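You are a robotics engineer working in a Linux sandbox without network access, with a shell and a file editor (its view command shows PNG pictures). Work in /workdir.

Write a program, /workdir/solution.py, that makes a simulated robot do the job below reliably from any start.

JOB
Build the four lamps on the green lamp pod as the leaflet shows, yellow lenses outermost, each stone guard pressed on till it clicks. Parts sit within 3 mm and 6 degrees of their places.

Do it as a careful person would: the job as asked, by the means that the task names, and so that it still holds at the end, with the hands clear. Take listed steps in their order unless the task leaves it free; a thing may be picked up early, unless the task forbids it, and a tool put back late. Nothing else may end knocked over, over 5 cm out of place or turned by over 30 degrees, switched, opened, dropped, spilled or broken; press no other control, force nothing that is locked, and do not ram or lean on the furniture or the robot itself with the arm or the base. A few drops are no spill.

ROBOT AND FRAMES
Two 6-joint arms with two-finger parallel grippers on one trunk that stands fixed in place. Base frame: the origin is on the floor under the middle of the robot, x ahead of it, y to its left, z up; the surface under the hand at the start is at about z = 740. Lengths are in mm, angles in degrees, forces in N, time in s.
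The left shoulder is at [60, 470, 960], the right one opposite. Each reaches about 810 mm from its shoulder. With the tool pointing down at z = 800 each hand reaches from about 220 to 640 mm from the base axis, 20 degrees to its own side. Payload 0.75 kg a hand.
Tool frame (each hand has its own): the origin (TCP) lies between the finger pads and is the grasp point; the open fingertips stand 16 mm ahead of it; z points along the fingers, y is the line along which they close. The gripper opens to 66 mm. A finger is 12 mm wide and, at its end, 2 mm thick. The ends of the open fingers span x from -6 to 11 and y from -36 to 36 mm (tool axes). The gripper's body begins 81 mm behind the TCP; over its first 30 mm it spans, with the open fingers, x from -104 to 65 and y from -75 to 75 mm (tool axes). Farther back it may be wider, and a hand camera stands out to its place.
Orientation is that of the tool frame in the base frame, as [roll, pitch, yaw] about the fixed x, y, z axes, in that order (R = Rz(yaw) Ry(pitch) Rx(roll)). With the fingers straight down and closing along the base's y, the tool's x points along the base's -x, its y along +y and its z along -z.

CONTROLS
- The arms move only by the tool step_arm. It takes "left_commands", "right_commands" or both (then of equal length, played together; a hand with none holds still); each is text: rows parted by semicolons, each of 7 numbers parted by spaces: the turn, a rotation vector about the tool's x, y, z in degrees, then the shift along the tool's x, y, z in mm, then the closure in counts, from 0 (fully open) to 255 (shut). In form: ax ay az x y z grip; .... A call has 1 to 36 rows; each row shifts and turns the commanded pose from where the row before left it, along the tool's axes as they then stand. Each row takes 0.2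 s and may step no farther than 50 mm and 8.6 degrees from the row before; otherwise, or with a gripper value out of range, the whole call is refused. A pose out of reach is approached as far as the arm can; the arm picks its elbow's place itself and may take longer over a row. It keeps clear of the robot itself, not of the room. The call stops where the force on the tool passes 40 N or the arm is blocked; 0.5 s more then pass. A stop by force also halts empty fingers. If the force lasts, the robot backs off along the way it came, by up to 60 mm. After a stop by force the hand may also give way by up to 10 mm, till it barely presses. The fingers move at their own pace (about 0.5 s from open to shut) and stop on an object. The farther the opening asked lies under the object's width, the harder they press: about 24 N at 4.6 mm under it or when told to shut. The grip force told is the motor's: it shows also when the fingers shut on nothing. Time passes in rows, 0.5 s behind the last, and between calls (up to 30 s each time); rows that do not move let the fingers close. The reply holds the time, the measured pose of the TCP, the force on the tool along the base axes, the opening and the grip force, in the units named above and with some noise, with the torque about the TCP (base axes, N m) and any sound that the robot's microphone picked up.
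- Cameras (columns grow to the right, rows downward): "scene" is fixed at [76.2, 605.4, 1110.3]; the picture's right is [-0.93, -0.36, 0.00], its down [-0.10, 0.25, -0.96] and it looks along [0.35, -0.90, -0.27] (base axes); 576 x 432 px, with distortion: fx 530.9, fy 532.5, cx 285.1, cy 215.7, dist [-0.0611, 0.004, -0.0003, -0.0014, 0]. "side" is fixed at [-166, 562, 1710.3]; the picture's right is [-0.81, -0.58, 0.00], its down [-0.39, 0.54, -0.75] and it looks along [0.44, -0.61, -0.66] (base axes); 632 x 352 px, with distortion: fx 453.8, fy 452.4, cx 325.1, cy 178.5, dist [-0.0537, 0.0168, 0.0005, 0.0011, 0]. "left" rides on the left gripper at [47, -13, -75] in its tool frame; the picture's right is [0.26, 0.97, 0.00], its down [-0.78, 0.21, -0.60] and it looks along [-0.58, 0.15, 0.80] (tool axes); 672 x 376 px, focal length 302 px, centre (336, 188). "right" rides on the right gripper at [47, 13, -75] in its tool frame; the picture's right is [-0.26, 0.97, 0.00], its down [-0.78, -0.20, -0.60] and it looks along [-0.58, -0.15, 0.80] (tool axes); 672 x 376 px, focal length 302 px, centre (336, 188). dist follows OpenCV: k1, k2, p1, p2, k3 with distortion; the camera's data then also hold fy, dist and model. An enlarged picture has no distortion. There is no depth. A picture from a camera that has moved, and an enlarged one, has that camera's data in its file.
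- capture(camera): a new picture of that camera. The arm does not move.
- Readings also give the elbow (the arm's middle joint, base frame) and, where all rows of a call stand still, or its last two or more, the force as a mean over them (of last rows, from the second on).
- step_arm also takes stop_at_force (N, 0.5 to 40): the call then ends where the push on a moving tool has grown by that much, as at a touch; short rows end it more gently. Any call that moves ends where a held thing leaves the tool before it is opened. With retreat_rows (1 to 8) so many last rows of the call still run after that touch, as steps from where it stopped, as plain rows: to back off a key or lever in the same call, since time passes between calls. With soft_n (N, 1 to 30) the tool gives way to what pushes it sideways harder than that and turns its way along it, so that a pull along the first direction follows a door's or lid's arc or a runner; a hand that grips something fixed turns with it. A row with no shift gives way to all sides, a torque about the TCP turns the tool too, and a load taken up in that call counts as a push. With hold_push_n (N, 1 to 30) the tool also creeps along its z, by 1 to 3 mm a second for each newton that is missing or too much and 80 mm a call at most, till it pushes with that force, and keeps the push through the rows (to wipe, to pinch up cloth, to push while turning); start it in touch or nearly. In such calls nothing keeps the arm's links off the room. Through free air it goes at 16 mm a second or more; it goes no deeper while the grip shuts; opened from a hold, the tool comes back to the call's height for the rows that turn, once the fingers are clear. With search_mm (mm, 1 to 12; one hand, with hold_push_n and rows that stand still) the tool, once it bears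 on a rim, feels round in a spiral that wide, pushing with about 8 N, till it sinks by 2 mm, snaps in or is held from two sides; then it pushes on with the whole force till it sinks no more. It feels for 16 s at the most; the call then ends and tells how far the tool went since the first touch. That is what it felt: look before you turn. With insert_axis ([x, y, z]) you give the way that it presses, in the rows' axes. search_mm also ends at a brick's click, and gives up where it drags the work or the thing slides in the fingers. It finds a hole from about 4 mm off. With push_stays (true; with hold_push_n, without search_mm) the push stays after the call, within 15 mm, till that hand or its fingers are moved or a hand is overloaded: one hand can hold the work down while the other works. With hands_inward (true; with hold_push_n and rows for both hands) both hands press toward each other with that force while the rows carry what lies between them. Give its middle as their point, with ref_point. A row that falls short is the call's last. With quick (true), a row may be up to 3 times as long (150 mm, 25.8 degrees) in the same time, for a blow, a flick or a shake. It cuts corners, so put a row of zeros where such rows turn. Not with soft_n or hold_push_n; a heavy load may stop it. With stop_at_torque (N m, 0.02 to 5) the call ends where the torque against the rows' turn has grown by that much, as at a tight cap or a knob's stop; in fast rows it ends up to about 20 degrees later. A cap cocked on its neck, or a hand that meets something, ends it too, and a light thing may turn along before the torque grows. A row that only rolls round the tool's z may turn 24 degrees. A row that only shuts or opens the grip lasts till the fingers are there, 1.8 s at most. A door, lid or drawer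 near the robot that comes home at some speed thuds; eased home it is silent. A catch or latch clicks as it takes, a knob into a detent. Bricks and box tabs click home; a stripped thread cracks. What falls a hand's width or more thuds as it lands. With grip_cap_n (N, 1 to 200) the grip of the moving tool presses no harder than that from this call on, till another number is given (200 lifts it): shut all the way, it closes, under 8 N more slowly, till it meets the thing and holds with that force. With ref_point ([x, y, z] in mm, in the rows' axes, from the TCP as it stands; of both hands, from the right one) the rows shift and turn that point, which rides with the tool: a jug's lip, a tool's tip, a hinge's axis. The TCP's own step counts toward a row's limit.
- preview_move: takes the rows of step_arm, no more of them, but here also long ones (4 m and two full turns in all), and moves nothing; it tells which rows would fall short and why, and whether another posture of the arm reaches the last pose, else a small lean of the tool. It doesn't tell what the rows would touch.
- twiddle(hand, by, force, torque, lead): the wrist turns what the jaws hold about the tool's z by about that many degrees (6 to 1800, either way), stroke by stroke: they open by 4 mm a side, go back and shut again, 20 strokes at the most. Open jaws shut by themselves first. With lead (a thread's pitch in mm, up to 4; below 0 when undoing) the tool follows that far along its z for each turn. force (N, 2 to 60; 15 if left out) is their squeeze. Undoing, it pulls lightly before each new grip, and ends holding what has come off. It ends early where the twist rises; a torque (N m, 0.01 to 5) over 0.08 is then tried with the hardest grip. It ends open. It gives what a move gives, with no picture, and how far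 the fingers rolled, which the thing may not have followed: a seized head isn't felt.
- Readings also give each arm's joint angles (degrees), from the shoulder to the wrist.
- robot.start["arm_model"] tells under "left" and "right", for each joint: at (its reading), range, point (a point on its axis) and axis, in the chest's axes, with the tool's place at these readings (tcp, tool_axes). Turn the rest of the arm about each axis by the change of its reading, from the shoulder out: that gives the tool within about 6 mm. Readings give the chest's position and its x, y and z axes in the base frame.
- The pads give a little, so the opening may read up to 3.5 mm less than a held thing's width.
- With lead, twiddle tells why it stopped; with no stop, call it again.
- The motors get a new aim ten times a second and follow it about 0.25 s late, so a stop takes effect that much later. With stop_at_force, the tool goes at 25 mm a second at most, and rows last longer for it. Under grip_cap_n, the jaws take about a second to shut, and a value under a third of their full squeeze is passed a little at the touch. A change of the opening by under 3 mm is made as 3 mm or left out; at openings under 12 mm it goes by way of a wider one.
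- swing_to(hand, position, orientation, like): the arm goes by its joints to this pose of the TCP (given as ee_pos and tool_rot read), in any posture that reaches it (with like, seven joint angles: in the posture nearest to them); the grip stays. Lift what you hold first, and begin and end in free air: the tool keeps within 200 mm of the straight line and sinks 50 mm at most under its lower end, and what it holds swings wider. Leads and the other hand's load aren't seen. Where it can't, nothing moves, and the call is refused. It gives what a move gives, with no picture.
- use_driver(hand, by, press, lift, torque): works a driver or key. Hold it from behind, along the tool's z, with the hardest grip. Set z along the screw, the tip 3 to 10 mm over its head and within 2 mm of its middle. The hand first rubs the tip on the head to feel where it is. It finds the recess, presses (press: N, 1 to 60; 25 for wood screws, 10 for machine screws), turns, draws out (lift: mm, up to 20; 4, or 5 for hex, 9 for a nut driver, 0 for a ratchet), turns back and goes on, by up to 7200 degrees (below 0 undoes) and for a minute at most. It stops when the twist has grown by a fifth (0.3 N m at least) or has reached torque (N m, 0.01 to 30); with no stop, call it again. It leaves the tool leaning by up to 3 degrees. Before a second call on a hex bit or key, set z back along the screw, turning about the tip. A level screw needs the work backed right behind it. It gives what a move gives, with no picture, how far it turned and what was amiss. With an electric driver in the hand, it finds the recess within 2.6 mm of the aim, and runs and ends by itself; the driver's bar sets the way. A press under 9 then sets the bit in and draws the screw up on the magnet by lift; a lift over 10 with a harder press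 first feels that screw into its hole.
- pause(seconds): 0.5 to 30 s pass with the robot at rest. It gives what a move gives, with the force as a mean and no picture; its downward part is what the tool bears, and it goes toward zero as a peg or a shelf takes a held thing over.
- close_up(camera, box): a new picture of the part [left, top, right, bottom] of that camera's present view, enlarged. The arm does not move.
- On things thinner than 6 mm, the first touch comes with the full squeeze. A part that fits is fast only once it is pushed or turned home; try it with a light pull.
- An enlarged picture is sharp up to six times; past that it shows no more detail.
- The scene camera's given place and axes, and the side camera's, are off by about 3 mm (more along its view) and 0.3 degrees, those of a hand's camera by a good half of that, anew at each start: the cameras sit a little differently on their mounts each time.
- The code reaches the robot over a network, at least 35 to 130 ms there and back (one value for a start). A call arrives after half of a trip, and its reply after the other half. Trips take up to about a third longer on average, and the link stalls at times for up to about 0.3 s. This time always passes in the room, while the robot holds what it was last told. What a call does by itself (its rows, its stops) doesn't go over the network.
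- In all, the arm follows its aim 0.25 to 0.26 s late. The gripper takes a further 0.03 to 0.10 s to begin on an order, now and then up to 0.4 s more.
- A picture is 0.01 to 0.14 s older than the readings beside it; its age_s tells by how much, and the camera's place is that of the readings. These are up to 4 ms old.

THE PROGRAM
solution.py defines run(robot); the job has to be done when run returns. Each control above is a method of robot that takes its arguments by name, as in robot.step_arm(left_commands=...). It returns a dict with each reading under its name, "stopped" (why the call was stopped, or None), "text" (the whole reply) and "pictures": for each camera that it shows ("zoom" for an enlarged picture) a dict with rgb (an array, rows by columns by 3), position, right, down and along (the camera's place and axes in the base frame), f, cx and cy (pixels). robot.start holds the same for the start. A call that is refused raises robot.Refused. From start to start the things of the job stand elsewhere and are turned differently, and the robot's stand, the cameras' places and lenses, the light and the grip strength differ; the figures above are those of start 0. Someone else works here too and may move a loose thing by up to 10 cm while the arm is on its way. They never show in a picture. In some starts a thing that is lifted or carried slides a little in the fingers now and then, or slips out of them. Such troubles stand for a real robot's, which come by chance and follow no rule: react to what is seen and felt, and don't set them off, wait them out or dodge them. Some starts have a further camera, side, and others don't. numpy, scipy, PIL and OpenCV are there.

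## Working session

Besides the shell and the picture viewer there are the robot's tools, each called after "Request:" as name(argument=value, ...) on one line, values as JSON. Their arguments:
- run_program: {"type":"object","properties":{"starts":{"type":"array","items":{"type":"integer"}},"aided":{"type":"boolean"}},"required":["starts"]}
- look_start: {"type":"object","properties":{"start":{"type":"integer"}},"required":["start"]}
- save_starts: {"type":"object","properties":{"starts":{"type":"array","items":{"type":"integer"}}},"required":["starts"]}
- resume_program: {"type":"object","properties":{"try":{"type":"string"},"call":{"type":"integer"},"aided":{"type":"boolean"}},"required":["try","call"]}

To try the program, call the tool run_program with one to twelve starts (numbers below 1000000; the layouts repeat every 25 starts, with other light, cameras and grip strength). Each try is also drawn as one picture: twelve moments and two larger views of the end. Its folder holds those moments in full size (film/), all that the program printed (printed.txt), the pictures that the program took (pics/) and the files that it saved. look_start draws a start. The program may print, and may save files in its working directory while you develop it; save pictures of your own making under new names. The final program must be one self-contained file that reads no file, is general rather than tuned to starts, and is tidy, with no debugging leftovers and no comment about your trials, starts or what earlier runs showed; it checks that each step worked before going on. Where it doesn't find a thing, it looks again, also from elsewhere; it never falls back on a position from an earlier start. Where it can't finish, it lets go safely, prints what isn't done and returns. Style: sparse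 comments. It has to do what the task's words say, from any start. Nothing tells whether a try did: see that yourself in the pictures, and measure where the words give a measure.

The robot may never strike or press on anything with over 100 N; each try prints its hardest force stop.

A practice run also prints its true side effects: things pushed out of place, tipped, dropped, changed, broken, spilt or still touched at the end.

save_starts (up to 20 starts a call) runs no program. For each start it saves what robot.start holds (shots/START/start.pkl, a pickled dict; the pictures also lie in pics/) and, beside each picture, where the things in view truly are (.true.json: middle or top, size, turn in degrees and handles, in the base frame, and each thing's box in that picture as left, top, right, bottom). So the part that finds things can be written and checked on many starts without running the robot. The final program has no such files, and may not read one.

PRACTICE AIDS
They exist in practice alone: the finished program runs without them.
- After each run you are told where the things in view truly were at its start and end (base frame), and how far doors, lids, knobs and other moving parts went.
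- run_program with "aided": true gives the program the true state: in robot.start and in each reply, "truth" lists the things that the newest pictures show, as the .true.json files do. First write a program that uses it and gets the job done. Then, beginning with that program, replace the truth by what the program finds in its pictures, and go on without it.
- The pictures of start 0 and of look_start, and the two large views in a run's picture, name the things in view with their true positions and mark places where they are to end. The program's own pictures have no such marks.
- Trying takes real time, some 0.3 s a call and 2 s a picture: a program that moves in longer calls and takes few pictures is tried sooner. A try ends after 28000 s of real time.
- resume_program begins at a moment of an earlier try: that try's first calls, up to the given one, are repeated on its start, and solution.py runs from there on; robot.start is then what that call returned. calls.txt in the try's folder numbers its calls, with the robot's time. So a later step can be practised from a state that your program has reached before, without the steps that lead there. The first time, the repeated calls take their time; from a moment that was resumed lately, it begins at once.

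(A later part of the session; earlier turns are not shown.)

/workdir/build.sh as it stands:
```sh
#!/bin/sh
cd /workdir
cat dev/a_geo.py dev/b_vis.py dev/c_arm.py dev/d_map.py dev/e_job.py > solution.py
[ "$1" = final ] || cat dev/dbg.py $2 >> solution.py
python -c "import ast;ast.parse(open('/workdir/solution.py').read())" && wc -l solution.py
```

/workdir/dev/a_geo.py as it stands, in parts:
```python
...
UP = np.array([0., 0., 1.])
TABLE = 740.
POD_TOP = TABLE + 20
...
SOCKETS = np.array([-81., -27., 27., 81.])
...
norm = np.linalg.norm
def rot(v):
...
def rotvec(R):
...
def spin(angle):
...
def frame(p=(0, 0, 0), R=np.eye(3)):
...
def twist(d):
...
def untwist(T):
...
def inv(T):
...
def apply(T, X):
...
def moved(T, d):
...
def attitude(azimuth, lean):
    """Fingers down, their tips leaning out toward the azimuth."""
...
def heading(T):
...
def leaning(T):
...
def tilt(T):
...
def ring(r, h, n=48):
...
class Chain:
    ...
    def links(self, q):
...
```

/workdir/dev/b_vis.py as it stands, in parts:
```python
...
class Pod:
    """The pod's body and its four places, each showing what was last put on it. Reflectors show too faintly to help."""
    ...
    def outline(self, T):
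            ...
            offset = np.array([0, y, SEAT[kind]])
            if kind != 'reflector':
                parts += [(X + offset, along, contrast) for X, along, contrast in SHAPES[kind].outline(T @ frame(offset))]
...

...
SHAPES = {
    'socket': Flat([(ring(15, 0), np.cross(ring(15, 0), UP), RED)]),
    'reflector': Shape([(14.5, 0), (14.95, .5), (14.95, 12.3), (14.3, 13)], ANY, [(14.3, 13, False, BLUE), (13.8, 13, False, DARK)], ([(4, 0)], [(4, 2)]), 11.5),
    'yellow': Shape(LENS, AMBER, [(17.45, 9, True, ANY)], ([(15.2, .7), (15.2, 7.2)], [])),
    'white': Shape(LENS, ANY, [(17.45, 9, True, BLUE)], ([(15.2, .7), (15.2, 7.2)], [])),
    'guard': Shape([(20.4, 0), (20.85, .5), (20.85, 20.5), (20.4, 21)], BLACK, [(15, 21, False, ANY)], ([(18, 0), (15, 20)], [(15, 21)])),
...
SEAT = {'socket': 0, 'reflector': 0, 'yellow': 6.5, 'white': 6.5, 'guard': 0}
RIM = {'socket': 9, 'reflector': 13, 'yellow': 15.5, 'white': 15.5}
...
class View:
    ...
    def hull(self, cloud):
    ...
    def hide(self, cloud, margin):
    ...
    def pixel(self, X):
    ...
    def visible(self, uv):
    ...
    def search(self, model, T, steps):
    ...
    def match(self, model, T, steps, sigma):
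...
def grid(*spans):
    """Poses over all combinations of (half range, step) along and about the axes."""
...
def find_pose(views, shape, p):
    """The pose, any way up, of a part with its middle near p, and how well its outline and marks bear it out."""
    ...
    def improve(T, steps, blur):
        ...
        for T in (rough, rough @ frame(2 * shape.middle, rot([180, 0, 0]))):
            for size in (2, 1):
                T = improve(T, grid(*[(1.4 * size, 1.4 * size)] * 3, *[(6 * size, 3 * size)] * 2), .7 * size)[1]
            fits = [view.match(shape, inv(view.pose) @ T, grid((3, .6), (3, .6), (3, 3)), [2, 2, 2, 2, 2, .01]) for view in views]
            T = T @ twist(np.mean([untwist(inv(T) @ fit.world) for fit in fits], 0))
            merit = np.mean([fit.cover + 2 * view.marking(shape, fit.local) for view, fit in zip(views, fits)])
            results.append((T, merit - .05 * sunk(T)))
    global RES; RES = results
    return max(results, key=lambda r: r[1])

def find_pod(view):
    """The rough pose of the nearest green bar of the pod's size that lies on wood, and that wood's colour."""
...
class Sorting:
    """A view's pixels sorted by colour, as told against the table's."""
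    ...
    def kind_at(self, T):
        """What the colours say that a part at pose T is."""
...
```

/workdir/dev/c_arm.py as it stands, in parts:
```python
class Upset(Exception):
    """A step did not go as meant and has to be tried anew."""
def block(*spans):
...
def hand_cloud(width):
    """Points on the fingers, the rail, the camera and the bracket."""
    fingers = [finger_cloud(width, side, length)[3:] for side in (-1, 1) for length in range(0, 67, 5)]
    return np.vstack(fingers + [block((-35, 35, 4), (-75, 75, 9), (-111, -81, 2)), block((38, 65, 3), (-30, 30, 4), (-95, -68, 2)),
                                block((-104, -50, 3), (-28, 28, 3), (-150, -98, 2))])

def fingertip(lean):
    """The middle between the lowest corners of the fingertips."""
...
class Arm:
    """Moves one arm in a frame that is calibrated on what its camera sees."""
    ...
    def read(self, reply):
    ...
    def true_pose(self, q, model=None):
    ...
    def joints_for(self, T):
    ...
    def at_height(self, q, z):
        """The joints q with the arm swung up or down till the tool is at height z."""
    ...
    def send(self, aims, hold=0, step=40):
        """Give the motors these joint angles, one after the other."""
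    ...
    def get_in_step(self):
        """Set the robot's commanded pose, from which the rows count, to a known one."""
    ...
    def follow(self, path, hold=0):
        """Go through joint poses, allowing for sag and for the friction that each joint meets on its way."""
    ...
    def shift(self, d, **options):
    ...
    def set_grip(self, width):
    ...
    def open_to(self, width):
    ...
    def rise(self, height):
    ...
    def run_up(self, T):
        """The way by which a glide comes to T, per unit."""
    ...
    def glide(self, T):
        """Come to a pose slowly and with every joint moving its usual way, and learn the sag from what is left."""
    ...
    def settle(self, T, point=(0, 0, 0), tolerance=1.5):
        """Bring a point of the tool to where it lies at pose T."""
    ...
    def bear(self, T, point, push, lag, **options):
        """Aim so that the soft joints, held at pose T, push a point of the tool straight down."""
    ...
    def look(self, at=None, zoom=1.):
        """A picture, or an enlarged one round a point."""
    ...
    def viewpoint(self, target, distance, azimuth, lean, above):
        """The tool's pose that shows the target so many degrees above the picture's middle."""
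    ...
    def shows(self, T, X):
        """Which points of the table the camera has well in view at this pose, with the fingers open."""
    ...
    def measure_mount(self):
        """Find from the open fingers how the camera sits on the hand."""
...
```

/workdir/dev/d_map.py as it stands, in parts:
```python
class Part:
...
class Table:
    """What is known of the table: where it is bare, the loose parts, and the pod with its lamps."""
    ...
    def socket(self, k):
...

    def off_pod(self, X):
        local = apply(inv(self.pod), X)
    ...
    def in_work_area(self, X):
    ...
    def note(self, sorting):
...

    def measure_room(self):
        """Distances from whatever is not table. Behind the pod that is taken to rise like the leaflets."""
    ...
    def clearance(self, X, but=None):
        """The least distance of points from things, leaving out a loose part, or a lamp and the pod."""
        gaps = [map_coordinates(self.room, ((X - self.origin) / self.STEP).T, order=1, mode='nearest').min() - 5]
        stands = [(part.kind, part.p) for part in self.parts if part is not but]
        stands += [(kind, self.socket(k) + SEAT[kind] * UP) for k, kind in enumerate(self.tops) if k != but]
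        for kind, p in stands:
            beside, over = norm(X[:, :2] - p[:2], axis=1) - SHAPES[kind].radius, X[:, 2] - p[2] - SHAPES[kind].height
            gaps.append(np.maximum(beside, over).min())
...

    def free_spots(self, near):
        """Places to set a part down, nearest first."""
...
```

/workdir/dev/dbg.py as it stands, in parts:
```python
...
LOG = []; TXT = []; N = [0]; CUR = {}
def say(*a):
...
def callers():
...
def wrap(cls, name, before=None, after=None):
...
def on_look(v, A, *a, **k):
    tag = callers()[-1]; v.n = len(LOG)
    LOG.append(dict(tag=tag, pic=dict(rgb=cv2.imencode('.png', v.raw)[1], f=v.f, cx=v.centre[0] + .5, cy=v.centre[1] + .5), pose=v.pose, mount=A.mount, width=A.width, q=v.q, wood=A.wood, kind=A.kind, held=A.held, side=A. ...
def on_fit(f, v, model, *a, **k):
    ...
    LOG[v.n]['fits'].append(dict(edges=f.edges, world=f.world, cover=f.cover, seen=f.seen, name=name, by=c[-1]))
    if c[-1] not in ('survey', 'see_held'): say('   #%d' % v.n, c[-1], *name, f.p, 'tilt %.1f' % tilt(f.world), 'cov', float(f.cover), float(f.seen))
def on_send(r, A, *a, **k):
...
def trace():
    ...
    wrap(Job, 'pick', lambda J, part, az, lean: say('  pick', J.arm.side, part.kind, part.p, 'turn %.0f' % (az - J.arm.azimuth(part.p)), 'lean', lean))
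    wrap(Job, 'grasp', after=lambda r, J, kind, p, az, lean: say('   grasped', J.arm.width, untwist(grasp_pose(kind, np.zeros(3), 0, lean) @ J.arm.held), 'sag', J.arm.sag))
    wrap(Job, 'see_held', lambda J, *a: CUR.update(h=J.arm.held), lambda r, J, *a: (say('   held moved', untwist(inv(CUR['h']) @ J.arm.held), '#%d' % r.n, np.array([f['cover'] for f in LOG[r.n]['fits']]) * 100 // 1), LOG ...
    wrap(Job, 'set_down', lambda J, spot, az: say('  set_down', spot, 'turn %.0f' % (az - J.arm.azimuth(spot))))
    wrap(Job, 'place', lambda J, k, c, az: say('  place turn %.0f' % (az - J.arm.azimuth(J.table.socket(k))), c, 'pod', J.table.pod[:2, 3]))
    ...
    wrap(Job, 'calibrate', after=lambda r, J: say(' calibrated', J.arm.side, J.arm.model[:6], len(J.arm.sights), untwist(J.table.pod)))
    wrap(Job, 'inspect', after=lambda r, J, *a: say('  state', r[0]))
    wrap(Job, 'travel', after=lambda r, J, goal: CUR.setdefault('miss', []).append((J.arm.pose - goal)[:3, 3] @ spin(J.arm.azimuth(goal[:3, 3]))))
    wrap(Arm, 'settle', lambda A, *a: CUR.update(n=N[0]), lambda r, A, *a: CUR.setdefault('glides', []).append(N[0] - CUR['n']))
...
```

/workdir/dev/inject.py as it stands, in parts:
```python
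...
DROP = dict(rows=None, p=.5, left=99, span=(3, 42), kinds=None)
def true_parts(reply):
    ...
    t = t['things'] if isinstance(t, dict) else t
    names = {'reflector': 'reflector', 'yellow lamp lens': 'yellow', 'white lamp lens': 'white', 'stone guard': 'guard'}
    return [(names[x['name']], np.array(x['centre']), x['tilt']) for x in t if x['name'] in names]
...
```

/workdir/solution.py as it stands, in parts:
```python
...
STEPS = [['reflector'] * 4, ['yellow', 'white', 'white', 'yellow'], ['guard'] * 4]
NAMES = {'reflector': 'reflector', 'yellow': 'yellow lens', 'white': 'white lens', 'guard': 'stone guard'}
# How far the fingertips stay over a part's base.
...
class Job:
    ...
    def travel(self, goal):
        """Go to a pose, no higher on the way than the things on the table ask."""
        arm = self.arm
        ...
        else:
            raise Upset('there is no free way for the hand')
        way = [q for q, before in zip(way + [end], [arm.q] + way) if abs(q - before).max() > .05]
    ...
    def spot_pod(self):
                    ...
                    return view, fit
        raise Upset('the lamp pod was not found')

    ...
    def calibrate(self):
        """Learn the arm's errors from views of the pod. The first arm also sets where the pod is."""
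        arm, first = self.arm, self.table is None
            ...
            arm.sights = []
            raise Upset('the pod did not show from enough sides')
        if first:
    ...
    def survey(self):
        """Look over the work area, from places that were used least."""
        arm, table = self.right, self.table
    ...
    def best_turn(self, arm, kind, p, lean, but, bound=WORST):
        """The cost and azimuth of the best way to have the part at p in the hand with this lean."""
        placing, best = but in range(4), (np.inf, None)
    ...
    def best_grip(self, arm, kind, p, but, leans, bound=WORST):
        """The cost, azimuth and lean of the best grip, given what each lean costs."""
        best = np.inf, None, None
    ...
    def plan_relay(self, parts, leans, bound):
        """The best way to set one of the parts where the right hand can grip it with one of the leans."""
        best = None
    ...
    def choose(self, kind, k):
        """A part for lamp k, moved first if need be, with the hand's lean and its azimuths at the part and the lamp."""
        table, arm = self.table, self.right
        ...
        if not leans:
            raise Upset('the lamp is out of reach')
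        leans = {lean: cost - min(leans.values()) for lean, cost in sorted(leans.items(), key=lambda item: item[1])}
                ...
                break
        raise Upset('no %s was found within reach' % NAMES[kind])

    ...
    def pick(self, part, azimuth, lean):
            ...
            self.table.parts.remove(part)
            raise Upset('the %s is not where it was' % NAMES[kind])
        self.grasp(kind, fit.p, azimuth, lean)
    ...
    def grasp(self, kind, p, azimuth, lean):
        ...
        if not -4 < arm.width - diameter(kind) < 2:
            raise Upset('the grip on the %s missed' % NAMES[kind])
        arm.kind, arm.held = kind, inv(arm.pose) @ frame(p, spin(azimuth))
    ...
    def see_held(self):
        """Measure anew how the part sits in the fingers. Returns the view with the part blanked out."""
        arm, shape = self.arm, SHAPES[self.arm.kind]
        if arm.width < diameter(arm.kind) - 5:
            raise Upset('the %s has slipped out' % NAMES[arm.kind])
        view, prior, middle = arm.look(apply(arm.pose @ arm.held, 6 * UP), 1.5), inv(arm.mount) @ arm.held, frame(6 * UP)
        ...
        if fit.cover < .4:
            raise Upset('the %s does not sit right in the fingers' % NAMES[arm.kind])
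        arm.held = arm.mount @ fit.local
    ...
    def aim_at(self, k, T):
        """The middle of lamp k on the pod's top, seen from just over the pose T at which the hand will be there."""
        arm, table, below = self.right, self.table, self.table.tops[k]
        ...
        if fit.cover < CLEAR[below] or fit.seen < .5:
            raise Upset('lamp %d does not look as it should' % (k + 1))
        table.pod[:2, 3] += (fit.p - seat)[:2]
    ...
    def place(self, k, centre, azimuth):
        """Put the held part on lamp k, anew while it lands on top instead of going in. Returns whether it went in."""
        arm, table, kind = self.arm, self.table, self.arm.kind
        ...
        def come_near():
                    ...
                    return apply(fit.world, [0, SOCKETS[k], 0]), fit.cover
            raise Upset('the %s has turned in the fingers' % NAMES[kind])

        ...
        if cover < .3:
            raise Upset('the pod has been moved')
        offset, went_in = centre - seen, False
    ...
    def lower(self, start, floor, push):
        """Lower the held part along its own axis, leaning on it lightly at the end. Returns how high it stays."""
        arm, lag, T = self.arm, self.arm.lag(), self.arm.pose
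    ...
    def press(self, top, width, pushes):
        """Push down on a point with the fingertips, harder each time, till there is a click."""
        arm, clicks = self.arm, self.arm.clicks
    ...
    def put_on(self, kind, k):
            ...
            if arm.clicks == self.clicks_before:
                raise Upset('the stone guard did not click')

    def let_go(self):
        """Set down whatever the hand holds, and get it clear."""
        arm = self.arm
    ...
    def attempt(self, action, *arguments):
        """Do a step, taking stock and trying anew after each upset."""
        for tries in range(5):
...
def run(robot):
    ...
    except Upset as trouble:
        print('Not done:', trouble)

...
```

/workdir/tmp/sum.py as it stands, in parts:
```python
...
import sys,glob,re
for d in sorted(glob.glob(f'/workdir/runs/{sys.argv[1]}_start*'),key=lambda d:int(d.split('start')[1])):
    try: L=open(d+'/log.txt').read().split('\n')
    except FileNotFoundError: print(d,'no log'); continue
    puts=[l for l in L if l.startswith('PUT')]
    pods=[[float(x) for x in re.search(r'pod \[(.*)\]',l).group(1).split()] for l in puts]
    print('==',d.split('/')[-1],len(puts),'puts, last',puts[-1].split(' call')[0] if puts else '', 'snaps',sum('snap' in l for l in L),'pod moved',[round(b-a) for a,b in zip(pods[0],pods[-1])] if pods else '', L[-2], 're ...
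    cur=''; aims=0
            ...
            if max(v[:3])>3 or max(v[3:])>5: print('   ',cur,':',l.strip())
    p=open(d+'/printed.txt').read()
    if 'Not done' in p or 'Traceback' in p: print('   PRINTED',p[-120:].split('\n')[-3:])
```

```bash
cd /workdir && python - <<'E'
p='/workdir/dev/b_vis.py'; s=open(p).read()
s=s.replace("    global RES; RES = results\n","")
s=s.replace('''            for size in (2, 1):
                T = improve(T, grid(*[(1.4 * size, 1.4 * size)] * 3, *[(6 * size, 3 * size)] * 2), .7 * size)[1]
            fits = [view.match(shape, inv(view.pose) @ T, grid((3, .6), (3, .6), (3, 3)), [2, 2, 2, 2, 2, .01]) for view in views]
            T = T @ twist(np.mean([untwist(inv(T) @ fit.world) for fit in fits], 0))
''','''            for size in (2, 1):
                T = improve(T, grid(*[(1.4 * size, 1.4 * size)] * 3, *[(6 * size, 3 * size)] * 2), .7 * size)[1]
            for _ in range(2):
                fits = [view.match(shape, inv(view.pose) @ T, grid((3, .6), (3, .6), (3, 3)), [2, 2, 2, 2, 2, .01]) for view in views]
                T = T @ twist(np.mean([untwist(inv(T) @ fit.world) for fit in fits], 0))
''')
open(p,'w').write(s)

p='/workdir/dev/c_arm.py'; s=open(p).read()
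s=s.replace('''"""Points on the fingers, the rail, the camera and the bracket."""''','''"""Points on the fingers, the rail, the camera, the bracket and the wrist."""''')
s=s.replace('''block((-104, -50, 3), (-28, 28, 3), (-150, -98, 2))])''','''block((-104, -50, 3), (-28, 28, 3), (-150, -98, 2)), block((-35, 35, 2), (-35, 35, 2), (-270, -140, 5))])''')
open(p,'w').write(s)

p='/workdir/dev/d_map.py'; s=open(p).read()
s=s.replace('''    def off_pod(self, X):''','''    def stands(self, but=None):
        """The kind and place of every loose part and of what is uppermost on each lamp."""
        return ([(part.kind, part.p) for part in self.parts if part is not but] +
                [(kind, self.socket(k) + SEAT[kind] * UP) for k, kind in enumerate(self.tops) if k != but])

    def off_pod(self, X):''')
s=s.replace('''        stands = [(part.kind, part.p) for part in self.parts if part is not but]
        stands += [(kind, self.socket(k) + SEAT[kind] * UP) for k, kind in enumerate(self.tops) if k != but]
        for kind, p in stands:
''','''        for kind, p in self.stands(but):
''')
s=s.replace('''    def measure_room(self):''','''    def strangeness(self, sorting, kind, X):
        """How much each point looks like the middle of a part of this kind that is not yet known."""
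        view = sorting.view
        colour = {'yellow': sorting.amber, 'white': sorting.pale, 'guard': sorting.dark}.get(kind, sorting.pale | sorting.dark)
        weight = np.ones(colour.shape, np.float32)
        for other, p in sorted(self.stands(), key=lambda stand: stand[0] == kind):
            cloud = p + (ring(16, 0) if other == 'socket' else 1.07 * SHAPES[other].cloud)
            cv2.fillConvexPoly(weight, view.hull(apply(inv(view.pose), cloud)), .5 * (other != kind))
        size = SHAPES[kind].radius * view.f / norm(view.pose[:3, 3] - X.mean(0))
        inner, outer = (cv2.blur(weight * colour * (view.hidden == 0), (int(k * size),) * 2) for k in (1.4, 4.5))
        uv = view.pixel(X)
        at = np.clip(uv, 0, view.size - 1).astype(int)
        return np.where(view.visible(uv), (inner - outer)[at[:, 1], at[:, 0]], .1)

    def measure_room(self):''')
old=s[s.index('    def free_spots('):]
new='''    def free_spots(self):
        """Places to set a part down, each with the room round it."""
        room = distance_transform_edt(self.bare)[::4, ::4] * self.STEP
        spots = [(p, min(r, self.clearance(p[None]))) for p, r in zip(self.cells[::4, ::4][room > 45], room[room > 45])]
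        return [(p, r) for p, r in spots if r > 45 and self.in_work_area(p)]
'''
s=s.replace(old,new)
open(p,'w').write(s)
E
cat > dev/e_job.py <<'E'


STEPS = [['reflector'] * 4, ['yellow', 'white', 'white', 'yellow'], ['guard'] * 4]
NAMES = {'reflector': 'reflector', 'yellow': 'yellow lens', 'white': 'white lens', 'guard': 'stone guard'}
# The point of the tool that bears on a part, and how far the fingertips stay over the part's base.
PAD = np.array([3, 0, 11.5])
GRIP_HEIGHT = {'reflector': 2, 'yellow': 1.5, 'white': 1.5, 'guard': 8}
# A cap comes in slanted, so that its low inner edge hooks on the rim below: the edge's radius and the slant.
HOOK = {'reflector': (0, 0), 'yellow': (15.5, 12), 'white': (15.5, 12), 'guard': (18, 7)}
SLANTED_WAY = np.array([[-11, -3, 10], [-7, -1, 4], [-3.5, 0, -.5], [.3, 0, -4.3]])
LEVEL_WAY = np.array([[-7, -3, 12], [-4, -1.5, 7], [-2.5, -.6, 4], [-1.5, -.3, 1.5], [-.8, -.3, -1]])
DITHER = np.array([[0, 0, 0], [-.9, -.5, 0], [.9, -.5, 0], [0, 1, 0]])
# A part has gone in when it is less than so high over its seat.
ENGAGED = {'reflector': 4.5, 'yellow': 4.2, 'white': 4.2, 'guard': 7}
# The share of a part's outline that has to show, and the merit that a pose found from several sides needs.
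CLEAR = {'socket': .7, 'reflector': .45, 'yellow': .65, 'white': .65, 'guard': .5}
SURE = {'reflector': 1.85, 'yellow': 1.42, 'white': 1.42, 'guard': 1.6}
LEANS = sorted(range(-28, 45, 4), key=lambda lean: abs(lean - 6))
TURNS = (0, 15, -15, 30, -30, 45, -45, 60, -60)
WORST = 12.
# A part that is let go with no more tilt than this falls upright.
RIGHTS_ITSELF = 52


def grasp_pose(kind, p, azimuth, lean, slant=0):
    R = attitude(0, lean)
    grasp = frame((GRIP_HEIGHT[kind] - (R @ (fingertip(lean) - PAD))[2]) * UP - R @ PAD, R)
    return frame(p, spin(azimuth) @ rot([0, -slant, 0])) @ grasp


def drawn_back(T):
    return T @ frame([0, 0, -55])


def diameter(kind):
    return 2 * SHAPES[kind].radius


def level_lean(held):
    """The hand's lean at which the part that it holds is upright."""
    return np.degrees(np.arctan2(-held[0, 2], -held[2, 2]))


def can_right(held):
    return -40 - RIGHTS_ITSELF < level_lean(held) < 88 + RIGHTS_ITSELF


class Job:
    def __init__(self, robot):
        self.right, self.left = Arm(robot, 'right'), Arm(robot, 'left')
        self.arm, self.table, self.stations = self.left, None, None
        self.done, self.last_seen = [], {}
        self.begun, self.clicks_before = None, 0

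    # Moving about

    def use(self, arm):
        if arm is not self.arm:
            self.travel(self.arm.home)
            self.arm = arm
        if not arm.sights:
            self.calibrate()

    def travel(self, goal):
        """Go to a pose, no higher on the way than the things on the table ask."""
        arm = self.arm
        if goal is None:
            raise Upset('there is no place to look from')
        if not arm.in_step:
            arm.get_in_step()
        start, end = arm.pose, arm.joints_for(goal)
        cloud = hand_cloud(max(arm.width, 66 * (1 - arm.grip / 255)))
        if arm.kind:
            cloud = np.vstack([cloud, apply(arm.held, SHAPES[arm.kind].cloud[::4])])
        shares = np.linspace(0, 1, 2 + int(max(norm((goal - start)[:3, 3]) / 25, abs(end - arm.q).max() / 6)))
        heights = start[2, 3] + shares * (goal - start)[2, 3]

        def room(q):
            X = apply(arm.true_pose(q), cloud)
            return min(self.table.clearance(X), X[:, 2].min() - TABLE) if self.table else np.inf

        needs = np.minimum(min(16, room(end) - 2), room(arm.q) - 2 + 30 * np.arange(len(shares)))
        for level in np.arange(heights.min(), 1100, 10):
            way = [arm.at_height(arm.q + s * (end - arm.q), max(level, z)) for s, z in zip(shares, heights)]
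            if all(room(q) >= need for q, need in zip(way, needs)):
                break
        else:
            raise Upset('there is no free way for the hand')
        way = [q for q, before in zip(way + [end], [arm.q] + way) if abs(q - before).max() > .05]
        if way:
            before = ([arm.q] + way)[-2]
            arm.follow(way[:-1] + [before + s * (end - before) for s in (.5, .8, .95, 1)], hold=2)

    def vantage(self, target, distance, turn, lean):
        """A pose within reach that shows the target about as asked, or None."""
        arm = self.arm
        for k in range(11):
            T = arm.viewpoint(target, distance + 25 * k, arm.azimuth(target) + arm.sign * turn * (1 - k / 10), lean + 2 * k, 21)
            if arm.margin(T) > 4 and self.table.clearance(apply(T, hand_cloud(66))) > 20:
                return T

    def views_of(self, target, distance, span):
        """Pictures from three sides, each about so many mm high."""
        arm, views = self.arm, []
        arm.set_grip(66)
        for turn, lean in ((-45, 20), (30, 20), (0, -10)):
            T = self.vantage(target, distance, turn, lean)
            if T is not None:
                self.travel(T)
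                views.append(arm.look(target, 1.25 * norm(apply(T, arm.mount[:3, 3]) - target) / span))
        return views

    # Finding the pod and the parts

    def spot_pod(self):
        """Look down from several places till the pod shows. Returns the view and the fit."""
        arm = self.arm
        arm.set_grip(66)
        for x, y, azimuth, lean in ((300, -200, 15, -8), (380, -200, 15, 0), (300, -300, 15, -8), (330, -100, 0, 0), (400, -280, 40, 10), (280, -380, 50, 0)):
            if arm is self.left:
                y, azimuth, lean = y + 330, azimuth - 55, lean + 15
            T = frame([x, y, 1050], attitude(azimuth, lean))
            if arm.margin(T) < 3:
                continue
            self.travel(T)
            if not arm.sights and not arm.measure_mount():
                continue
            guess, wood = find_pod(arm.look())
            if guess is not None:
                view, fit = self.see_pod(guess, 18, 4)
                if fit.cover > .5:
                    arm.wood = wood
                    return view, fit
        raise Upset('the lamp pod was not found')

    def see_pod(self, guess, reach, turn):
        arm, model = self.arm, Pod(self.table.tops if self.table else ['socket'] * 4)
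        view = arm.look(guess[:3, 3], norm(apply(arm.pose, arm.mount[:3, 3]) - guess[:3, 3]) / 170)
        steps = grid((reach, 1.2), (reach, 1.2), (0, 1), (0, 1), (0, 1), (turn, 1.5))
        return view, view.match(model, inv(view.pose) @ guess, steps, [10, 10, 10, 3, 3, 3])

    def calibrate(self):
        """Learn the arm's errors from views of the pod. The first arm also sets where the pod is."""
        arm, first = self.arm, self.table is None
        view, fit = self.spot_pod()
        pod = frame([*fit.p[:2], POD_TOP], spin(heading(fit.world))) if first else self.table.pod
        pod = arm.calibrate(view, fit, pod, first)
        if first:
            self.table = Table(pod)
        for distance, turn, lean in ((260, -45, 15), (230, -10, 10), (240, 20, 20), (170, 5, 32), (170, -25, 20), (300, -5, -5)):
            T = self.vantage(pod[:3, 3], distance, turn, lean)
            if T is not None:
                self.travel(T)
                view, fit = self.see_pod(pod, 18, 0)
                if fit.cover > .5 and fit.seen > .6:
                    pod = self.table.pod = arm.calibrate(view, fit, pod, first)
        if len(arm.sights) < 4:
            arm.sights = []
            raise Upset('the pod did not show from enough sides')
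        if first:
            self.table = Table(pod)

    def locate_pod(self):
        self.use(self.right)
        self.right.set_grip(66)
        self.travel(self.vantage(self.table.pod[:3, 3], 230, -10, 10))
        fit = self.see_pod(self.table.pod, 14, 6)[1]
        if fit.cover < .45:
            fit = self.spot_pod()[1]
        self.table.pod = frame([*fit.p[:2], POD_TOP], spin(heading(fit.world)))

    def survey(self):
        """Look over the work area, from places that were used least."""
        arm, table = self.right, self.table
        self.use(arm)
        arm.set_grip(66)
        cells = table.cells[::4, ::4][table.in_work_area(table.cells[::4, ::4])]
        if self.stations is None:
            poses = [frame([x, table.pod[1, 3] + y, z], attitude(azimuth, lean)) for x in (250, 340, 430) for y in range(-300, 181, 120)
                     for z in (980, 1060) for azimuth in (-15, 15, 50) for lean in (-15, -3, 9)]
            self.stations = [[T, 1.] for T in poses if arm.margin(T) > 4]
        shown = np.array([arm.shows(T, cells) for T, _ in self.stations])
        wanted = np.ones(len(cells))
        for _ in range(9):
            gains = shown @ wanted
            best = (gains * [weight for _, weight in self.stations]).argmax()
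            if gains[best] < 6:
                break
            self.travel(self.stations[best][0])
            table.note(Sorting(arm.look(), arm.wood))
            self.stations[best][1] *= .5
            wanted[shown[best]] = 0
        table.measure_room()

    def hunt(self, kind, near):
        """The pose of a part that has gone astray near a point, however it lies, or None."""
        arm, table, shape = self.right, self.table, SHAPES[kind]
        self.use(arm)
        centre = np.r_[near[:2], TABLE + 20]
        cells = centre + block((-130, 130, 66), (-130, 130, 66), (-14, 26, 11))
        cells = cells[(cells[:, 2] < TABLE + 26) | (norm(table.off_pod(cells), axis=1) < 15)]
        views = self.views_of(centre, 280, 400)
        score = sum(table.strangeness(Sorting(view, arm.wood), kind, cells) for view in views) / max(len(views), 1)
        score = score - norm(cells - centre, axis=1) / 1000
        for _ in range(3):
            p = cells[score.argmax()]
            views = self.views_of(p, 165, 105) if score.max() > .15 else []
            if len(views) < 2:
                return None
            T, merit = find_pose(views, shape, p)
            middle = apply(T, shape.middle)
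            if merit > SURE[kind] and all(other != kind or norm(middle - shape.middle - at) > 8 for other, at in table.stands()):
                return T
            score[norm(cells - p, axis=1) < 25] = 0

    # Choosing how to grip

    def best_turn(self, arm, kind, p, lean, but, bound=WORST):
        """The cost and azimuth of the best way to have the part at p in the hand with this lean."""
        placing, best = but in range(4), (np.inf, None)
        cloud = hand_cloud(diameter(kind) + (8 if placing else 14))
        for turn in TURNS:
            cost, azimuth = abs(turn) / (10 if placing else 20), arm.azimuth(p) + turn
            if cost >= min(bound, best[0]):
                break
            T = grasp_pose(kind, p, azimuth, lean, HOOK[kind][1] * placing)
            above = moved(T, 1.5 * arm.run_up(T) + 25 * UP)
            poses = [T, above] if placing else [T, above, drawn_back(T)]
            room = self.table.clearance(np.vstack([apply(pose, cloud) for pose in poses]), but)
            cost += (max(0, 6 - room) / 4 if placing else max(0, 10 - room) / 3) ** 2
            if cost < min(bound, best[0]):
                margin = min(arm.margin(pose) for pose in poses)
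                cost += max(0, 10 - margin) / 3 if margin > .5 else np.inf
                if cost < min(bound, best[0]):
                    best = cost, azimuth
        return best

    def best_grip(self, arm, kind, p, but, leans, bound=WORST):
        """The cost, azimuth and lean of the best grip, given what each lean costs."""
        best = np.inf, None, None
        for lean, cost in leans.items():
            if cost < bound:
                more, azimuth = self.best_turn(arm, kind, p, lean, but, bound - cost)
                if azimuth is not None:
                    best = cost + more, azimuth, lean
                    bound = best[0]
        return best

    def stray_grips(self, arm, kind, T):
        """Ways to grip a part that lies anyhow, as cost, arm, the tool's pose and the part's in the tool."""
        middle, axis, cloud = apply(T, SHAPES[kind].middle), T[:3, 2], hand_cloud(diameter(kind) + 12)
        for turn in range(-90, 91, 10):
            for lean in range(-42, 43, 7):
                R = attitude(arm.azimuth(middle) + turn, lean)
                roll = np.degrees(np.arcsin(R[:, 1] @ axis))
                if abs(roll) > 12:
                    continue
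                about = np.cross(axis, R[:, 1])
                R = rot(roll * about / norm(about)) @ R
                G = frame(middle - R @ PAD, R)
                G = moved(G, max(0, TABLE + 1.5 - apply(G, cloud)[:, 2].min()) * UP)
                held = inv(G) @ frame(T[:3, 3], np.column_stack([np.cross(R[:, 1], axis), R[:, 1], axis]))
                poses = [G, moved(G, 1.5 * arm.run_up(G) + 25 * UP), drawn_back(G)]
                room = self.table.clearance(np.vstack([apply(pose, cloud) for pose in poses]))
                margin = min(arm.margin(pose) for pose in poses)
                if margin > .5 and room > -3:
                    cost = abs(roll) / 6 + abs(turn) / 45 + abs(lean) / 30 + (max(0, 9 - room) / 3) ** 2 + max(0, 10 - margin) / 3
                    cost += max(0, abs(level_lean(held)) - 40) / 25 if can_right(held) else 10
                    yield cost + 5 * (arm is self.left), arm, G, held

    def plan_relay(self, parts, leans, bound):
        """The best way to set one of the parts where the right hand can grip it with one of the leans."""
        best, free = None, [p for p, room in self.table.free_spots()]
        for part in parts:
            spots = sorted(free, key=lambda p: norm(p - part.p))[::3]
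            for arm in (self.right, self.left):
                for lean in LEANS:
                    cost = 3 + abs(lean - 6) / 12 + (arm is self.left)
                    more, azimuth = self.best_turn(arm, part.kind, part.p, lean, part, bound - cost)
                    for spot in spots if azimuth is not None else ():
                        total = cost + more + norm(spot - part.p) / 200
                        if total + min(leans.values()) >= bound:
                            break
                        if arm.margin(grasp_pose(part.kind, spot, arm.azimuth(spot), lean)) > 4:
                            put, azimuth_there = self.best_turn(arm, part.kind, spot, lean, part, min(bound - total, 2))
                            total += put + self.best_grip(self.right, part.kind, spot, part, leans, bound - total - put)[0]
                            if total < bound:
                                bound, best = total, (arm, part, azimuth, lean, spot, azimuth_there)
        return best

    def choose(self, kind, k):
        """A part for lamp k, moved first if need be, with the hand's lean and its azimuths at the part and the lamp."""
        table, arm = self.table, self.right
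        ways = {lean: self.best_turn(arm, kind, table.socket(k) + SEAT[kind] * UP, lean, k) for lean in LEANS}
        leans = {lean: way[0] + abs(lean - 6) / 12 for lean, way in ways.items() if way[1] is not None}
        if not leans:
            raise Upset('the lamp is out of reach')
        leans = {lean: cost - min(leans.values()) for lean, cost in sorted(leans.items(), key=lambda item: item[1])}
        for _ in range(4):
            parts = [part for part in table.parts if part.kind == kind]
            if not parts:
                break
            grips = [self.best_grip(arm, kind, part.p, part, leans) for part in parts]
            (cost, azimuth, lean), part = min(zip(grips, parts), key=lambda pair: pair[0][0] + 2 * pair[1].misses)
            relay = self.plan_relay(parts, leans, min(cost, 2 * WORST)) if cost > 3.5 else None
            if relay:
                helper, part, azimuth, lean, spot, azimuth_there = relay
                self.use(helper)
                self.pick(part, azimuth, lean)
                self.set_down(self.release_pose(spot, azimuth_there, lean))
                table.parts.append(Part(kind, spot))
            elif azimuth is not None:
                return part, lean, azimuth, ways[lean][1]
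            else:
                break
        raise Upset('no %s was found within reach' % NAMES[kind])

    # Handling parts

    def pick(self, part, azimuth, lean):
        arm, kind, shape = self.arm, part.kind, SHAPES[part.kind]
        arm.set_grip(diameter(kind) + 14)
        self.travel(drawn_back(grasp_pose(kind, part.p, azimuth, lean)))
        view = arm.look(part.p + 6 * UP, 1.8)
        fit = view.match(shape, inv(view.pose) @ frame(part.p), grid((18, 1), (18, 1), (6, 3)), [10, 10, 5, 1, 1, .01])
        part.misses += 1
        self.last_seen[kind] = part.p
        if fit.cover < (.45 if kind == 'reflector' else .65) or Sorting(view, arm.wood).kind_at(fit.world) != kind:
            self.table.parts.remove(part)
            raise Upset('the %s is not where it was' % NAMES[kind])
        self.grasp(kind, grasp_pose(kind, fit.p, azimuth, lean), frame(fit.p, spin(azimuth)))
        self.table.parts.remove(part)
        arm.rise(30)

    def grasp(self, kind, goal, T):
        """Close the fingers, at the goal, on the part at pose T."""
        arm = self.arm
        hover = (apply(T, SHAPES[kind].cloud)[:, 2].max() + 6 - apply(goal, fingertip(leaning(goal)))[2]) * UP
        arm.settle(moved(goal, hover))
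        for share in (.4, 0):
            arm.shift((goal[:3, 3] + share * hover - arm.pose[:3, 3]) * [.5, .5, 1], step=6, hold=1)
        arm.open_to(0)
        if not -4 < arm.width - diameter(kind) < 2:
            raise Upset('the grip on the %s missed' % NAMES[kind])
        arm.kind, arm.held = kind, inv(arm.pose) @ T
        arm.held[1, 3] = 0

    def release(self, wider):
        arm = self.arm
        self.last_seen[arm.kind] = (arm.pose @ arm.held)[:3, 3]
        arm.open_to(diameter(arm.kind) + wider)
        arm.kind = arm.held = None
        arm.rise(45)

    def release_pose(self, spot, azimuth, lean):
        """The tool's lowest pose with the held part over the spot."""
        arm, R = self.arm, attitude(azimuth, lean)
        T, cloud = frame(spot - R @ PAD, R), hand_cloud(diameter(arm.kind) + 14)
        part, hand = apply(T @ arm.held, SHAPES[arm.kind].cloud)[:, 2], apply(T, cloud)[:, 2] - np.where(cloud[:, 2] < 0, 8, 1)
        return moved(T, (TABLE - min(part.min(), hand.min())) * UP)

    def set_down(self, T):
        arm = self.arm
        self.travel(moved(T, 1.5 * arm.run_up(T) + 20 * UP))
        arm.settle(moved(T, 10 * UP), tolerance=4)
        arm.shift((T[2, 3] - arm.pose[2, 3]) * UP, step=4, hold=2)
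        self.release(14)

    def put_aside(self):
        """Set the held part down where there is most room, upright if the hand can lean that far."""
        arm, table, cloud = self.arm, self.table, hand_cloud(55)
        level, rightable = level_lean(arm.held), can_right(arm.held)
        middle = table.pod[:3, 3] * [.6, 1, 1]
        spots = sorted(table.free_spots(), key=lambda spot: norm(spot[0] - middle) / 8 - min(spot[1], 90))
        leans = sorted(range(-40, 89, 2), key=lambda lean: abs(lean - level) + 2 * max(0, lean - 50) if rightable else abs(lean))
        for lean in [lean for lean in leans if not rightable or abs(lean - level) <= RIGHTS_ITSELF][:12]:
            for spot, _ in spots[:60]:
                for turn in (0, 40, -40, 80, -80):
                    T = self.release_pose(spot, arm.azimuth(spot) + turn, lean)
                    if arm.margin(T) > 6 and table.clearance(apply(T, cloud)) > 15:
                        return self.set_down(T)
        raise Upset('there is no room to set the %s down' % NAMES[arm.kind])

    def rescue(self, kind, T):
        """Take up a part that lies askew, upside down or hemmed in, and put it aside."""
        grips = [grip for arm in (self.right, self.left) for grip in self.stray_grips(arm, kind, T)]
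        if not grips:
            raise Upset('the stray %s is out of reach' % NAMES[kind])
        _, arm, goal, held = min(grips, key=lambda grip: grip[0])
        self.use(arm)
        arm.set_grip(diameter(kind) + 12)
        self.travel(drawn_back(goal))
        view = arm.look(goal[:3, 3], 1.6)
        fit = view.match(SHAPES[kind], inv(view.pose) @ goal @ held, grid((12, .8), (12, .8), (9, 1.5)), [5, 5, 5, 2, 2, .01])
        if fit.cover < CLEAR[kind] - .1:
            raise Upset('the stray %s does not show' % NAMES[kind])
        goal = moved(goal, apply(fit.world, SHAPES[kind].middle) - apply(goal @ held, SHAPES[kind].middle))
        self.grasp(kind, goal, goal @ held)
        arm.rise(30)
        self.put_aside()

    # Putting parts on the lamps

    def see_held(self):
        """Measure anew how the part sits in the fingers. Returns the view with the part blanked out."""
        arm, shape = self.arm, SHAPES[self.arm.kind]
        if arm.width < diameter(arm.kind) - 5:
            raise Upset('the %s has slipped out' % NAMES[arm.kind])
        view, prior, middle = arm.look(apply(arm.pose @ arm.held, 6 * UP), 1.5), inv(arm.mount) @ arm.held, frame(6 * UP)
        fits = {turn: view.match(shape, prior @ middle @ frame(R=rot([0, turn, 0])) @ inv(middle), grid((6, .6), (0, 1), (6, .6)),
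                                 [3, .7, 3, .7, 5, .01]) for turn in range(-32, 33, 8)}
        fit = fits[max(fits, key=lambda turn: fits[turn].cover - .1 * (turn != 0))]
        if fit.cover < .4:
            raise Upset('the %s does not sit right in the fingers' % NAMES[arm.kind])
        arm.held = arm.mount @ fit.local
        view.hide(apply(fit.local, shape.cloud), 3)
        return view

    def aim_at(self, k, T):
        """The middle of lamp k on the pod's top, seen from just over the pose T at which the hand will be there."""
        arm, table, below = self.right, self.table, self.table.tops[k]
        self.use(arm)
        arm.set_grip(66)
        self.travel(moved(T, 32 * UP))
        seat = table.socket(k) + SEAT[below] * UP
        view = arm.look(seat + 6 * UP, 2)
        fit = view.match(SHAPES[below], inv(view.pose) @ frame(seat), grid((12, .5), (12, .5)), [3, 3, .7, .5, .5, .01])
        if fit.cover < CLEAR[below] or fit.seen < .5:
            raise Upset('lamp %d does not look as it should' % (k + 1))
        table.pod[:2, 3] += (fit.p - seat)[:2]
        return fit.p - SEAT[below] * UP

    def place(self, k, centre, azimuth):
        """Put the held part on lamp k, anew while it lands on top instead of going in. Returns whether it went in."""
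        arm, table, kind = self.arm, self.table, self.arm.kind
        radius, slant = HOOK[kind]
        Z, edge, way = spin(azimuth), np.array([-radius, 0, 0]), SLANTED_WAY if slant else LEVEL_WAY
        R, rim = Z @ rot([0, -slant, 0]), Z @ [.5 - radius, 0, RIM[table.tops[k]]]

        def pose(step):
            return frame(centre + rim + Z @ step - R @ edge, R) @ inv(arm.held)

        def come_near():
            for _ in range(3):
                T = pose(way[0])
                if arm.margin(pose(way[-1])) < -2:
                    break
                self.travel(moved(T, 1.5 * arm.run_up(T)))
                arm.glide(T)
                view = self.see_held()
                if norm(rotvec(T[:3, :3].T @ pose(way[0])[:3, :3])) < 4:
                    fit = view.match(Pod(table.tops), inv(view.pose) @ table.pod, grid((6, .7), (6, .7)), [3, 3, .7, .5, .5, 1])
                    return apply(fit.world, [0, SOCKETS[k], 0]), fit.cover
            raise Upset('the %s has turned in the fingers' % NAMES[kind])

        seen, cover = come_near()
        if cover < .3:
            raise Upset('the pod has been moved')
        offset, went_in = centre - seen, False
        for tries, dither in enumerate(DITHER):
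            if tries:
                arm.rise(15)
                centre[:2] = (come_near()[0] + offset)[:2]
            for step in way[1:] + dither:
                arm.shift(np.clip(centre + rim + Z @ step - apply(arm.pose @ arm.held, edge), -6, 6), step=3, hold=1)
            went_in = self.lower(pose(way[-1] + dither)[:3, 3], centre[2] + SEAT[kind], 4 if slant else 1.5) < ENGAGED[kind]
            if went_in:
                break
        self.release(8)
        return went_in

    def lower(self, start, floor, push):
        """Lower the held part along its own axis, leaning on it lightly at the end. Returns how high it stays."""
        arm, lag, T = self.arm, self.arm.lag(), self.arm.pose
        point, axis = apply(arm.held, [0, 0, 5]), (T @ arm.held)[:3, 2]
        T = moved(T, np.clip(start - T[:3, 3], -.5, .5) * [1, 1, 0])
        first = height = (T @ arm.held)[2, 3] - floor
        stalled = 0
        while height > .3 and stalled < 2:
            force = push if stalled or height < 4.5 else 0
            arm.bear(moved(T, (max(height - 3.5, 0) - first) * axis), point, force, lag, step=3, hold=1)
            before, height = height, (arm.pose @ arm.held)[2, 3] - floor
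            stalled = stalled + 1 + (force >= 4) if before - height < .5 else 0
        return height

    def check(self, k, kind, went_in):
        """Look whether the part sits right on lamp k."""
        arm, table, shape = self.arm, self.table, SHAPES[kind]
        seat = table.socket(k) + SEAT[kind] * UP
        self.travel(self.vantage(seat + 8 * UP, 150, 0, 16))
        view = arm.look(seat + 8 * UP, 2)
        prior = inv(view.pose) @ frame(seat, spin(arm.azimuth(seat)))
        level = view.match(shape, prior, grid((12, .5), (12, .5)), [3, 3, .8, .6, .6, .01])
        free = view.match(shape, prior @ frame(3 * UP), grid((9, 1.5), (9, 1.5), (6, 3), (20, 10), (20, 10)), [3, 3, 3, 8, 8, .01])
        askew = free.cover > max(level.cover + .1, CLEAR[kind]) and (free.p[2] > seat[2] + 2.5 or tilt(free.world) > 6)
        if askew or not went_in or level.cover < CLEAR[kind] - .15:
            raise Upset('the %s does not sit right' % NAMES[kind])
        table.tops[k] = kind
        table.pod[:2, 3] += (level.p - seat)[:2]

    def press(self, top, width, pushes):
        """Push down on a point with the fingertips, harder each time, till there is a click."""
        arm, clicks = self.arm, self.arm.clicks
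        azimuth = arm.azimuth(top)

        def pose(lean):
            return frame(top - attitude(azimuth, lean) @ fingertip(lean), attitude(azimuth, lean))

        lean = max(range(4, 49, 2), key=lambda lean: min(arm.margin(pose(lean)), 12) - lean / 20)
        T, tip = pose(lean), fingertip(lean)
        arm.set_grip(width)
        self.travel(moved(T, 1.5 * arm.run_up(T) + 20 * UP))
        arm.settle(moved(T, 6 * UP), tip)
        lag = arm.lag()
        for push in pushes:
            arm.bear(T, tip, push, lag, step=5, hold=2)
            if arm.clicks > clicks:
                break
        arm.bear(arm.pose, tip, 0, lag, step=12, hold=1)
        arm.rise(30)

    def put_on(self, kind, k):
        table, arm = self.table, self.right
        if table.tops[k] != kind:
            part, lean, azimuth, azimuth_there = self.choose(kind, k)
            centre = self.aim_at(k, grasp_pose(kind, table.socket(k) + SEAT[kind] * UP, azimuth_there, lean, HOOK[kind][1]))
            self.begun, self.clicks_before = (k, kind), arm.clicks
            self.pick(part, azimuth, lean)
            self.check(k, kind, self.place(k, centre, azimuth_there))
        if kind == 'guard' and arm.clicks == self.clicks_before:
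            self.press(table.socket(k) + SHAPES[kind].height * UP, 34, (4, 10, 15, 20, 25, 30, 34))
            if arm.clicks == self.clicks_before:
                raise Upset('the stone guard did not click')
        self.done.append((k, kind))
        self.begun = None

    # Upsets

    def lacking(self):
        """The kinds of which fewer parts are accounted for than the job has."""
        known = [kind for _, kind in self.done] + [part.kind for part in self.table.parts]
        if self.begun and self.table.tops[self.begun[0]] == self.begun[1]:
            known.append(self.begun[1])
        return [kind for kind in NAMES if known.count(kind) < sum(STEPS, []).count(kind)]

    def recover(self, kind, near):
        """Find a stray part and see to it that it sits on the lamp in hand or stands free. Returns whether it was found."""
        table, shape, nudged = self.table, SHAPES[kind], False
        for _ in range(6):
            T = self.hunt(kind, near)
            if T is None:
                return False
            self.last_seen[kind] = p = T[:3, 3]
            k = self.begun[0] if self.begun and self.begun[1] == kind and table.tops[self.begun[0]] != kind else None
            offset = p - table.socket(k) - SEAT[kind] * UP if k is not None else np.full(3, np.inf)
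            over_lamp = norm(offset[:2]) < 5 and tilt(T) < 15
            if over_lamp and (offset[2] < ENGAGED[kind] if kind == 'guard' else offset[2] < 2.5 and tilt(T) < 6):
                table.tops[k] = kind
                table.pod[:2, 3] += offset[:2]
                return True
            if tilt(T) < 5 and p[2] < TABLE + 5 and self.best_grip(self.right, kind, p, None, dict.fromkeys(LEANS, 0), 6)[1] is not None:
                table.parts.append(Part(kind, np.r_[p[:2], TABLE]))
                return True
            if over_lamp and not nudged:
                self.press(apply(T, shape.height * UP), 34 * (kind == 'guard'), (2, 4))
                nudged = True
            else:
                self.rescue(kind, T)
            near = self.last_seen[kind]
        raise Upset('the %s could not be set upright' % NAMES[kind])

    def let_go(self):
        """Set down whatever the hand holds, and get it clear."""
        arm = self.arm
        if arm.kind:
            self.last_seen[arm.kind] = (arm.pose @ arm.held)[:3, 3]
            arm.send([], hold=3)
        if arm.kind and arm.width > diameter(arm.kind) - 5:
            arm.rise(30)
            return self.put_aside()
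        arm.kind = arm.held = None
        if arm.pose[2, 3] < TABLE + 100:
            arm.open_to(max(arm.width + 6, 45))
            arm.rise(45)

    def take_stock(self):
        """Find the pod and every part: first where one was seen last, then all over the work area."""
        self.let_go()
        self.use(self.right)
        self.locate_pod()
        found = [self.recover(kind, self.last_seen[kind]) for kind in self.lacking() if kind in self.last_seen]
        if not any(found) or self.lacking():
            self.survey()
        for x, y in ((-30, 0), (-30, -230), (-30, 230), (-220, 0), (-220, -230), (-220, 230)):
            for kind in self.lacking():
                self.recover(kind, self.table.pod[:3, 3] + [x, y, 0])

    def attempt(self, action, *arguments):
        """Do a step, taking stock and trying anew after each upset."""
        for tries in range(8):
            try:
                if tries:
                    self.take_stock()
                return action(*arguments)
            except (Upset, self.arm.robot.Refused) as trouble:
                print('Upset:', trouble)
        raise Upset('gave up')

    def build(self):
        self.attempt(self.use, self.right)
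        self.attempt(self.survey)
        if self.lacking():
            self.attempt(self.take_stock)
        for kinds in STEPS:
            for k in (3, 2, 1, 0):
                self.attempt(self.put_on, kinds[k], k)
            self.attempt(self.locate_pod)
        self.travel(self.arm.home)


def run(robot):
    try:
        Job(robot).build()
    except Upset as trouble:
        print('Not done:', trouble)
E
python - <<'E'
p='/workdir/dev/dbg.py'; s=open(p).read()
s=s.replace("""    wrap(Job, 'grasp', after=lambda r, J, kind, p, az, lean: say('   grasped', J.arm.width, untwist(grasp_pose(kind, np.zeros(3), 0, lean) @ J.arm.held), 'sag', J.arm.sag))
""","""    wrap(Job, 'grasp', lambda J, kind, G, T: say('   grasp at', G[:3, 3], 'turn %.0f lean %.0f' % (heading(G) - J.arm.azimuth(G[:3, 3]), leaning(G))), lambda r, J, kind, G, T: say('   grasped', J.arm.width, untwist(inv(T) @ G @ J.arm.held), 'level %.0f' % level_lean(J.arm.held)))
    wrap(Job, 'hunt', lambda J, kind, near: say('  HUNT', kind, near, '#%d' % len(LOG), 'call', N[0]), lambda r, J, *a: say('  hunted', None if r is None else (r[:3, 3], 'tilt %.0f' % tilt(r))))
    wrap(Job, 'rescue', lambda J, kind, T: say('  RESCUE', kind, 'call', N[0]))
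    wrap(Table, 'strangeness', lambda t, s, kind, X: LOG[s.view.n].update(hunt=(kind, X.astype(np.float32), t.pod.copy(), list(t.tops), [(p.kind, p.p) for p in t.parts])))
    plain = globals()['find_pose']
    def spy_pose(views, shape, p):
        T, merit = plain(views, shape, p); t = [x for x in CUR.get('truth') or [] if SHAPES[x[0]] is shape]
        for v in views: LOG[v.n].update(examined=p, fits=[]); v.fit(shape, inv(v.pose) @ T, [2, 2, 2, 2, 2, .01])
        say('   examined #%d' % views[0].n, len(views), p, '->', apply(T, shape.middle), 'tilt %.0f' % tilt(T), 'merit', float(merit), 'true', *(min(t, key=lambda x: norm(x[1] - p))[1:] if t else ''))
        return T, merit
    globals()['find_pose'] = spy_pose
""")
s=s.replace("""lambda J, spot, az: say('  set_down', spot, 'turn %.0f' % (az - J.arm.azimuth(spot))))""","""lambda J, T: say('  set_down', T[:3, 3], 'turn %.0f lean %.0f' % (heading(T) - J.arm.azimuth(T[:3, 3]), leaning(T)), 'tilt %.0f' % tilt(T @ J.arm.held)))""")
s=s.replace("""    wrap(Job, 'inspect', after=lambda r, J, *a: say('  state', r[0]))
""","")
s=s.replace("('survey', 'see_held')","('survey', 'see_held', 'hunt')")
s=s.replace("    tag = callers()[-1]; v.n","    tag = callers()[-1]; v.n")
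open(p,'w').write(s)
E
cat > dev/x3.py <<'E'

DROP.update(p=.45, left=6, span=(12, 42))
E
cat dev/inject.py dev/x3.py > tmp/extra.py && ./build.sh x tmp/extra.py && python - <<'E'
exec(open('/workdir/tmp/lib.py').read())
import types
A=Arm(types.SimpleNamespace(start=pickle.load(open('/workdir/shots/9/start.pkl','rb'))),'right')
T,ax,pts=A.chain.links(A.q); print(apply(inv(T),pts))
E
```

```text
1556 solution.py
[[ 323.1 -159.4   72.1]
 [ 323.8 -159.7   24. ]
 [ 260.8 -128.4 -273.7]
 [  86.9  -42.8 -224.3]
 [  -0.    -0.  -199.7]
 [   0.     0.   -94.9]]
```

```bash
cd /workdir && sed -i 's/(-270, -140, 5)/(-235, -140, 4)/' dev/c_arm.py && ./build.sh x tmp/extra.py && cat > tmp/rs.py <<'E'
# python tmp/rs.py RUN [start] -> recovery digest
import sys,glob,re
for d in sorted(glob.glob(f'/workdir/runs/{sys.argv[1]}_start'+(sys.argv[2] if len(sys.argv)>2 else '*')),key=lambda d:int(d.split('start')[1])):
    try: L=open(d+'/log.txt').read().split('\n')
    except FileNotFoundError: print(d,'no log'); continue
    puts=[l for l in L if l.startswith('PUT')]
    pods=[[float(x) for x in re.search(r'pod \[(.*)\]',l).group(1).split()] for l in puts]
    print('==',d.split('/')[-1],'snaps',sum('snap' in l for l in L),'pod moved',[round(b-a) for a,b in zip(pods[0],pods[-1])] if pods else '', L[-2])
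    cur='';res=False
    for l in L:
        l=re.sub(r' +',' ',re.sub(r'(\d)\.\d?(?=[ \]])',r'\1',l)) if 'merit' not in l else re.sub(r' +',' ',re.sub(r'(\d)\.\d?(?=[ \]])',r'\1',l))
        if l.startswith('PUT'): cur=l.split(' call')[0][4:]; res=False
        if 'RESCUE' in l: res=True
        if l.startswith('UPSET'): print(cur,':',l.replace('UPSET ','').replace('the right arm stopped: ','')[:150])
        elif 'examined' in l or 'hunted None' in l or l.startswith(' survey') and cur or (res and ('grasp' in l or 'set_down' in l or ' rescue ' in l)): print('  ',l[:170])
    p=open(d+'/printed.txt').read()
    if 'Not done' in p or 'Traceback' in p: print('   PRINTED',p[-300:].split('\n')[-4:])
E
```

```text
1556 solution.py
```

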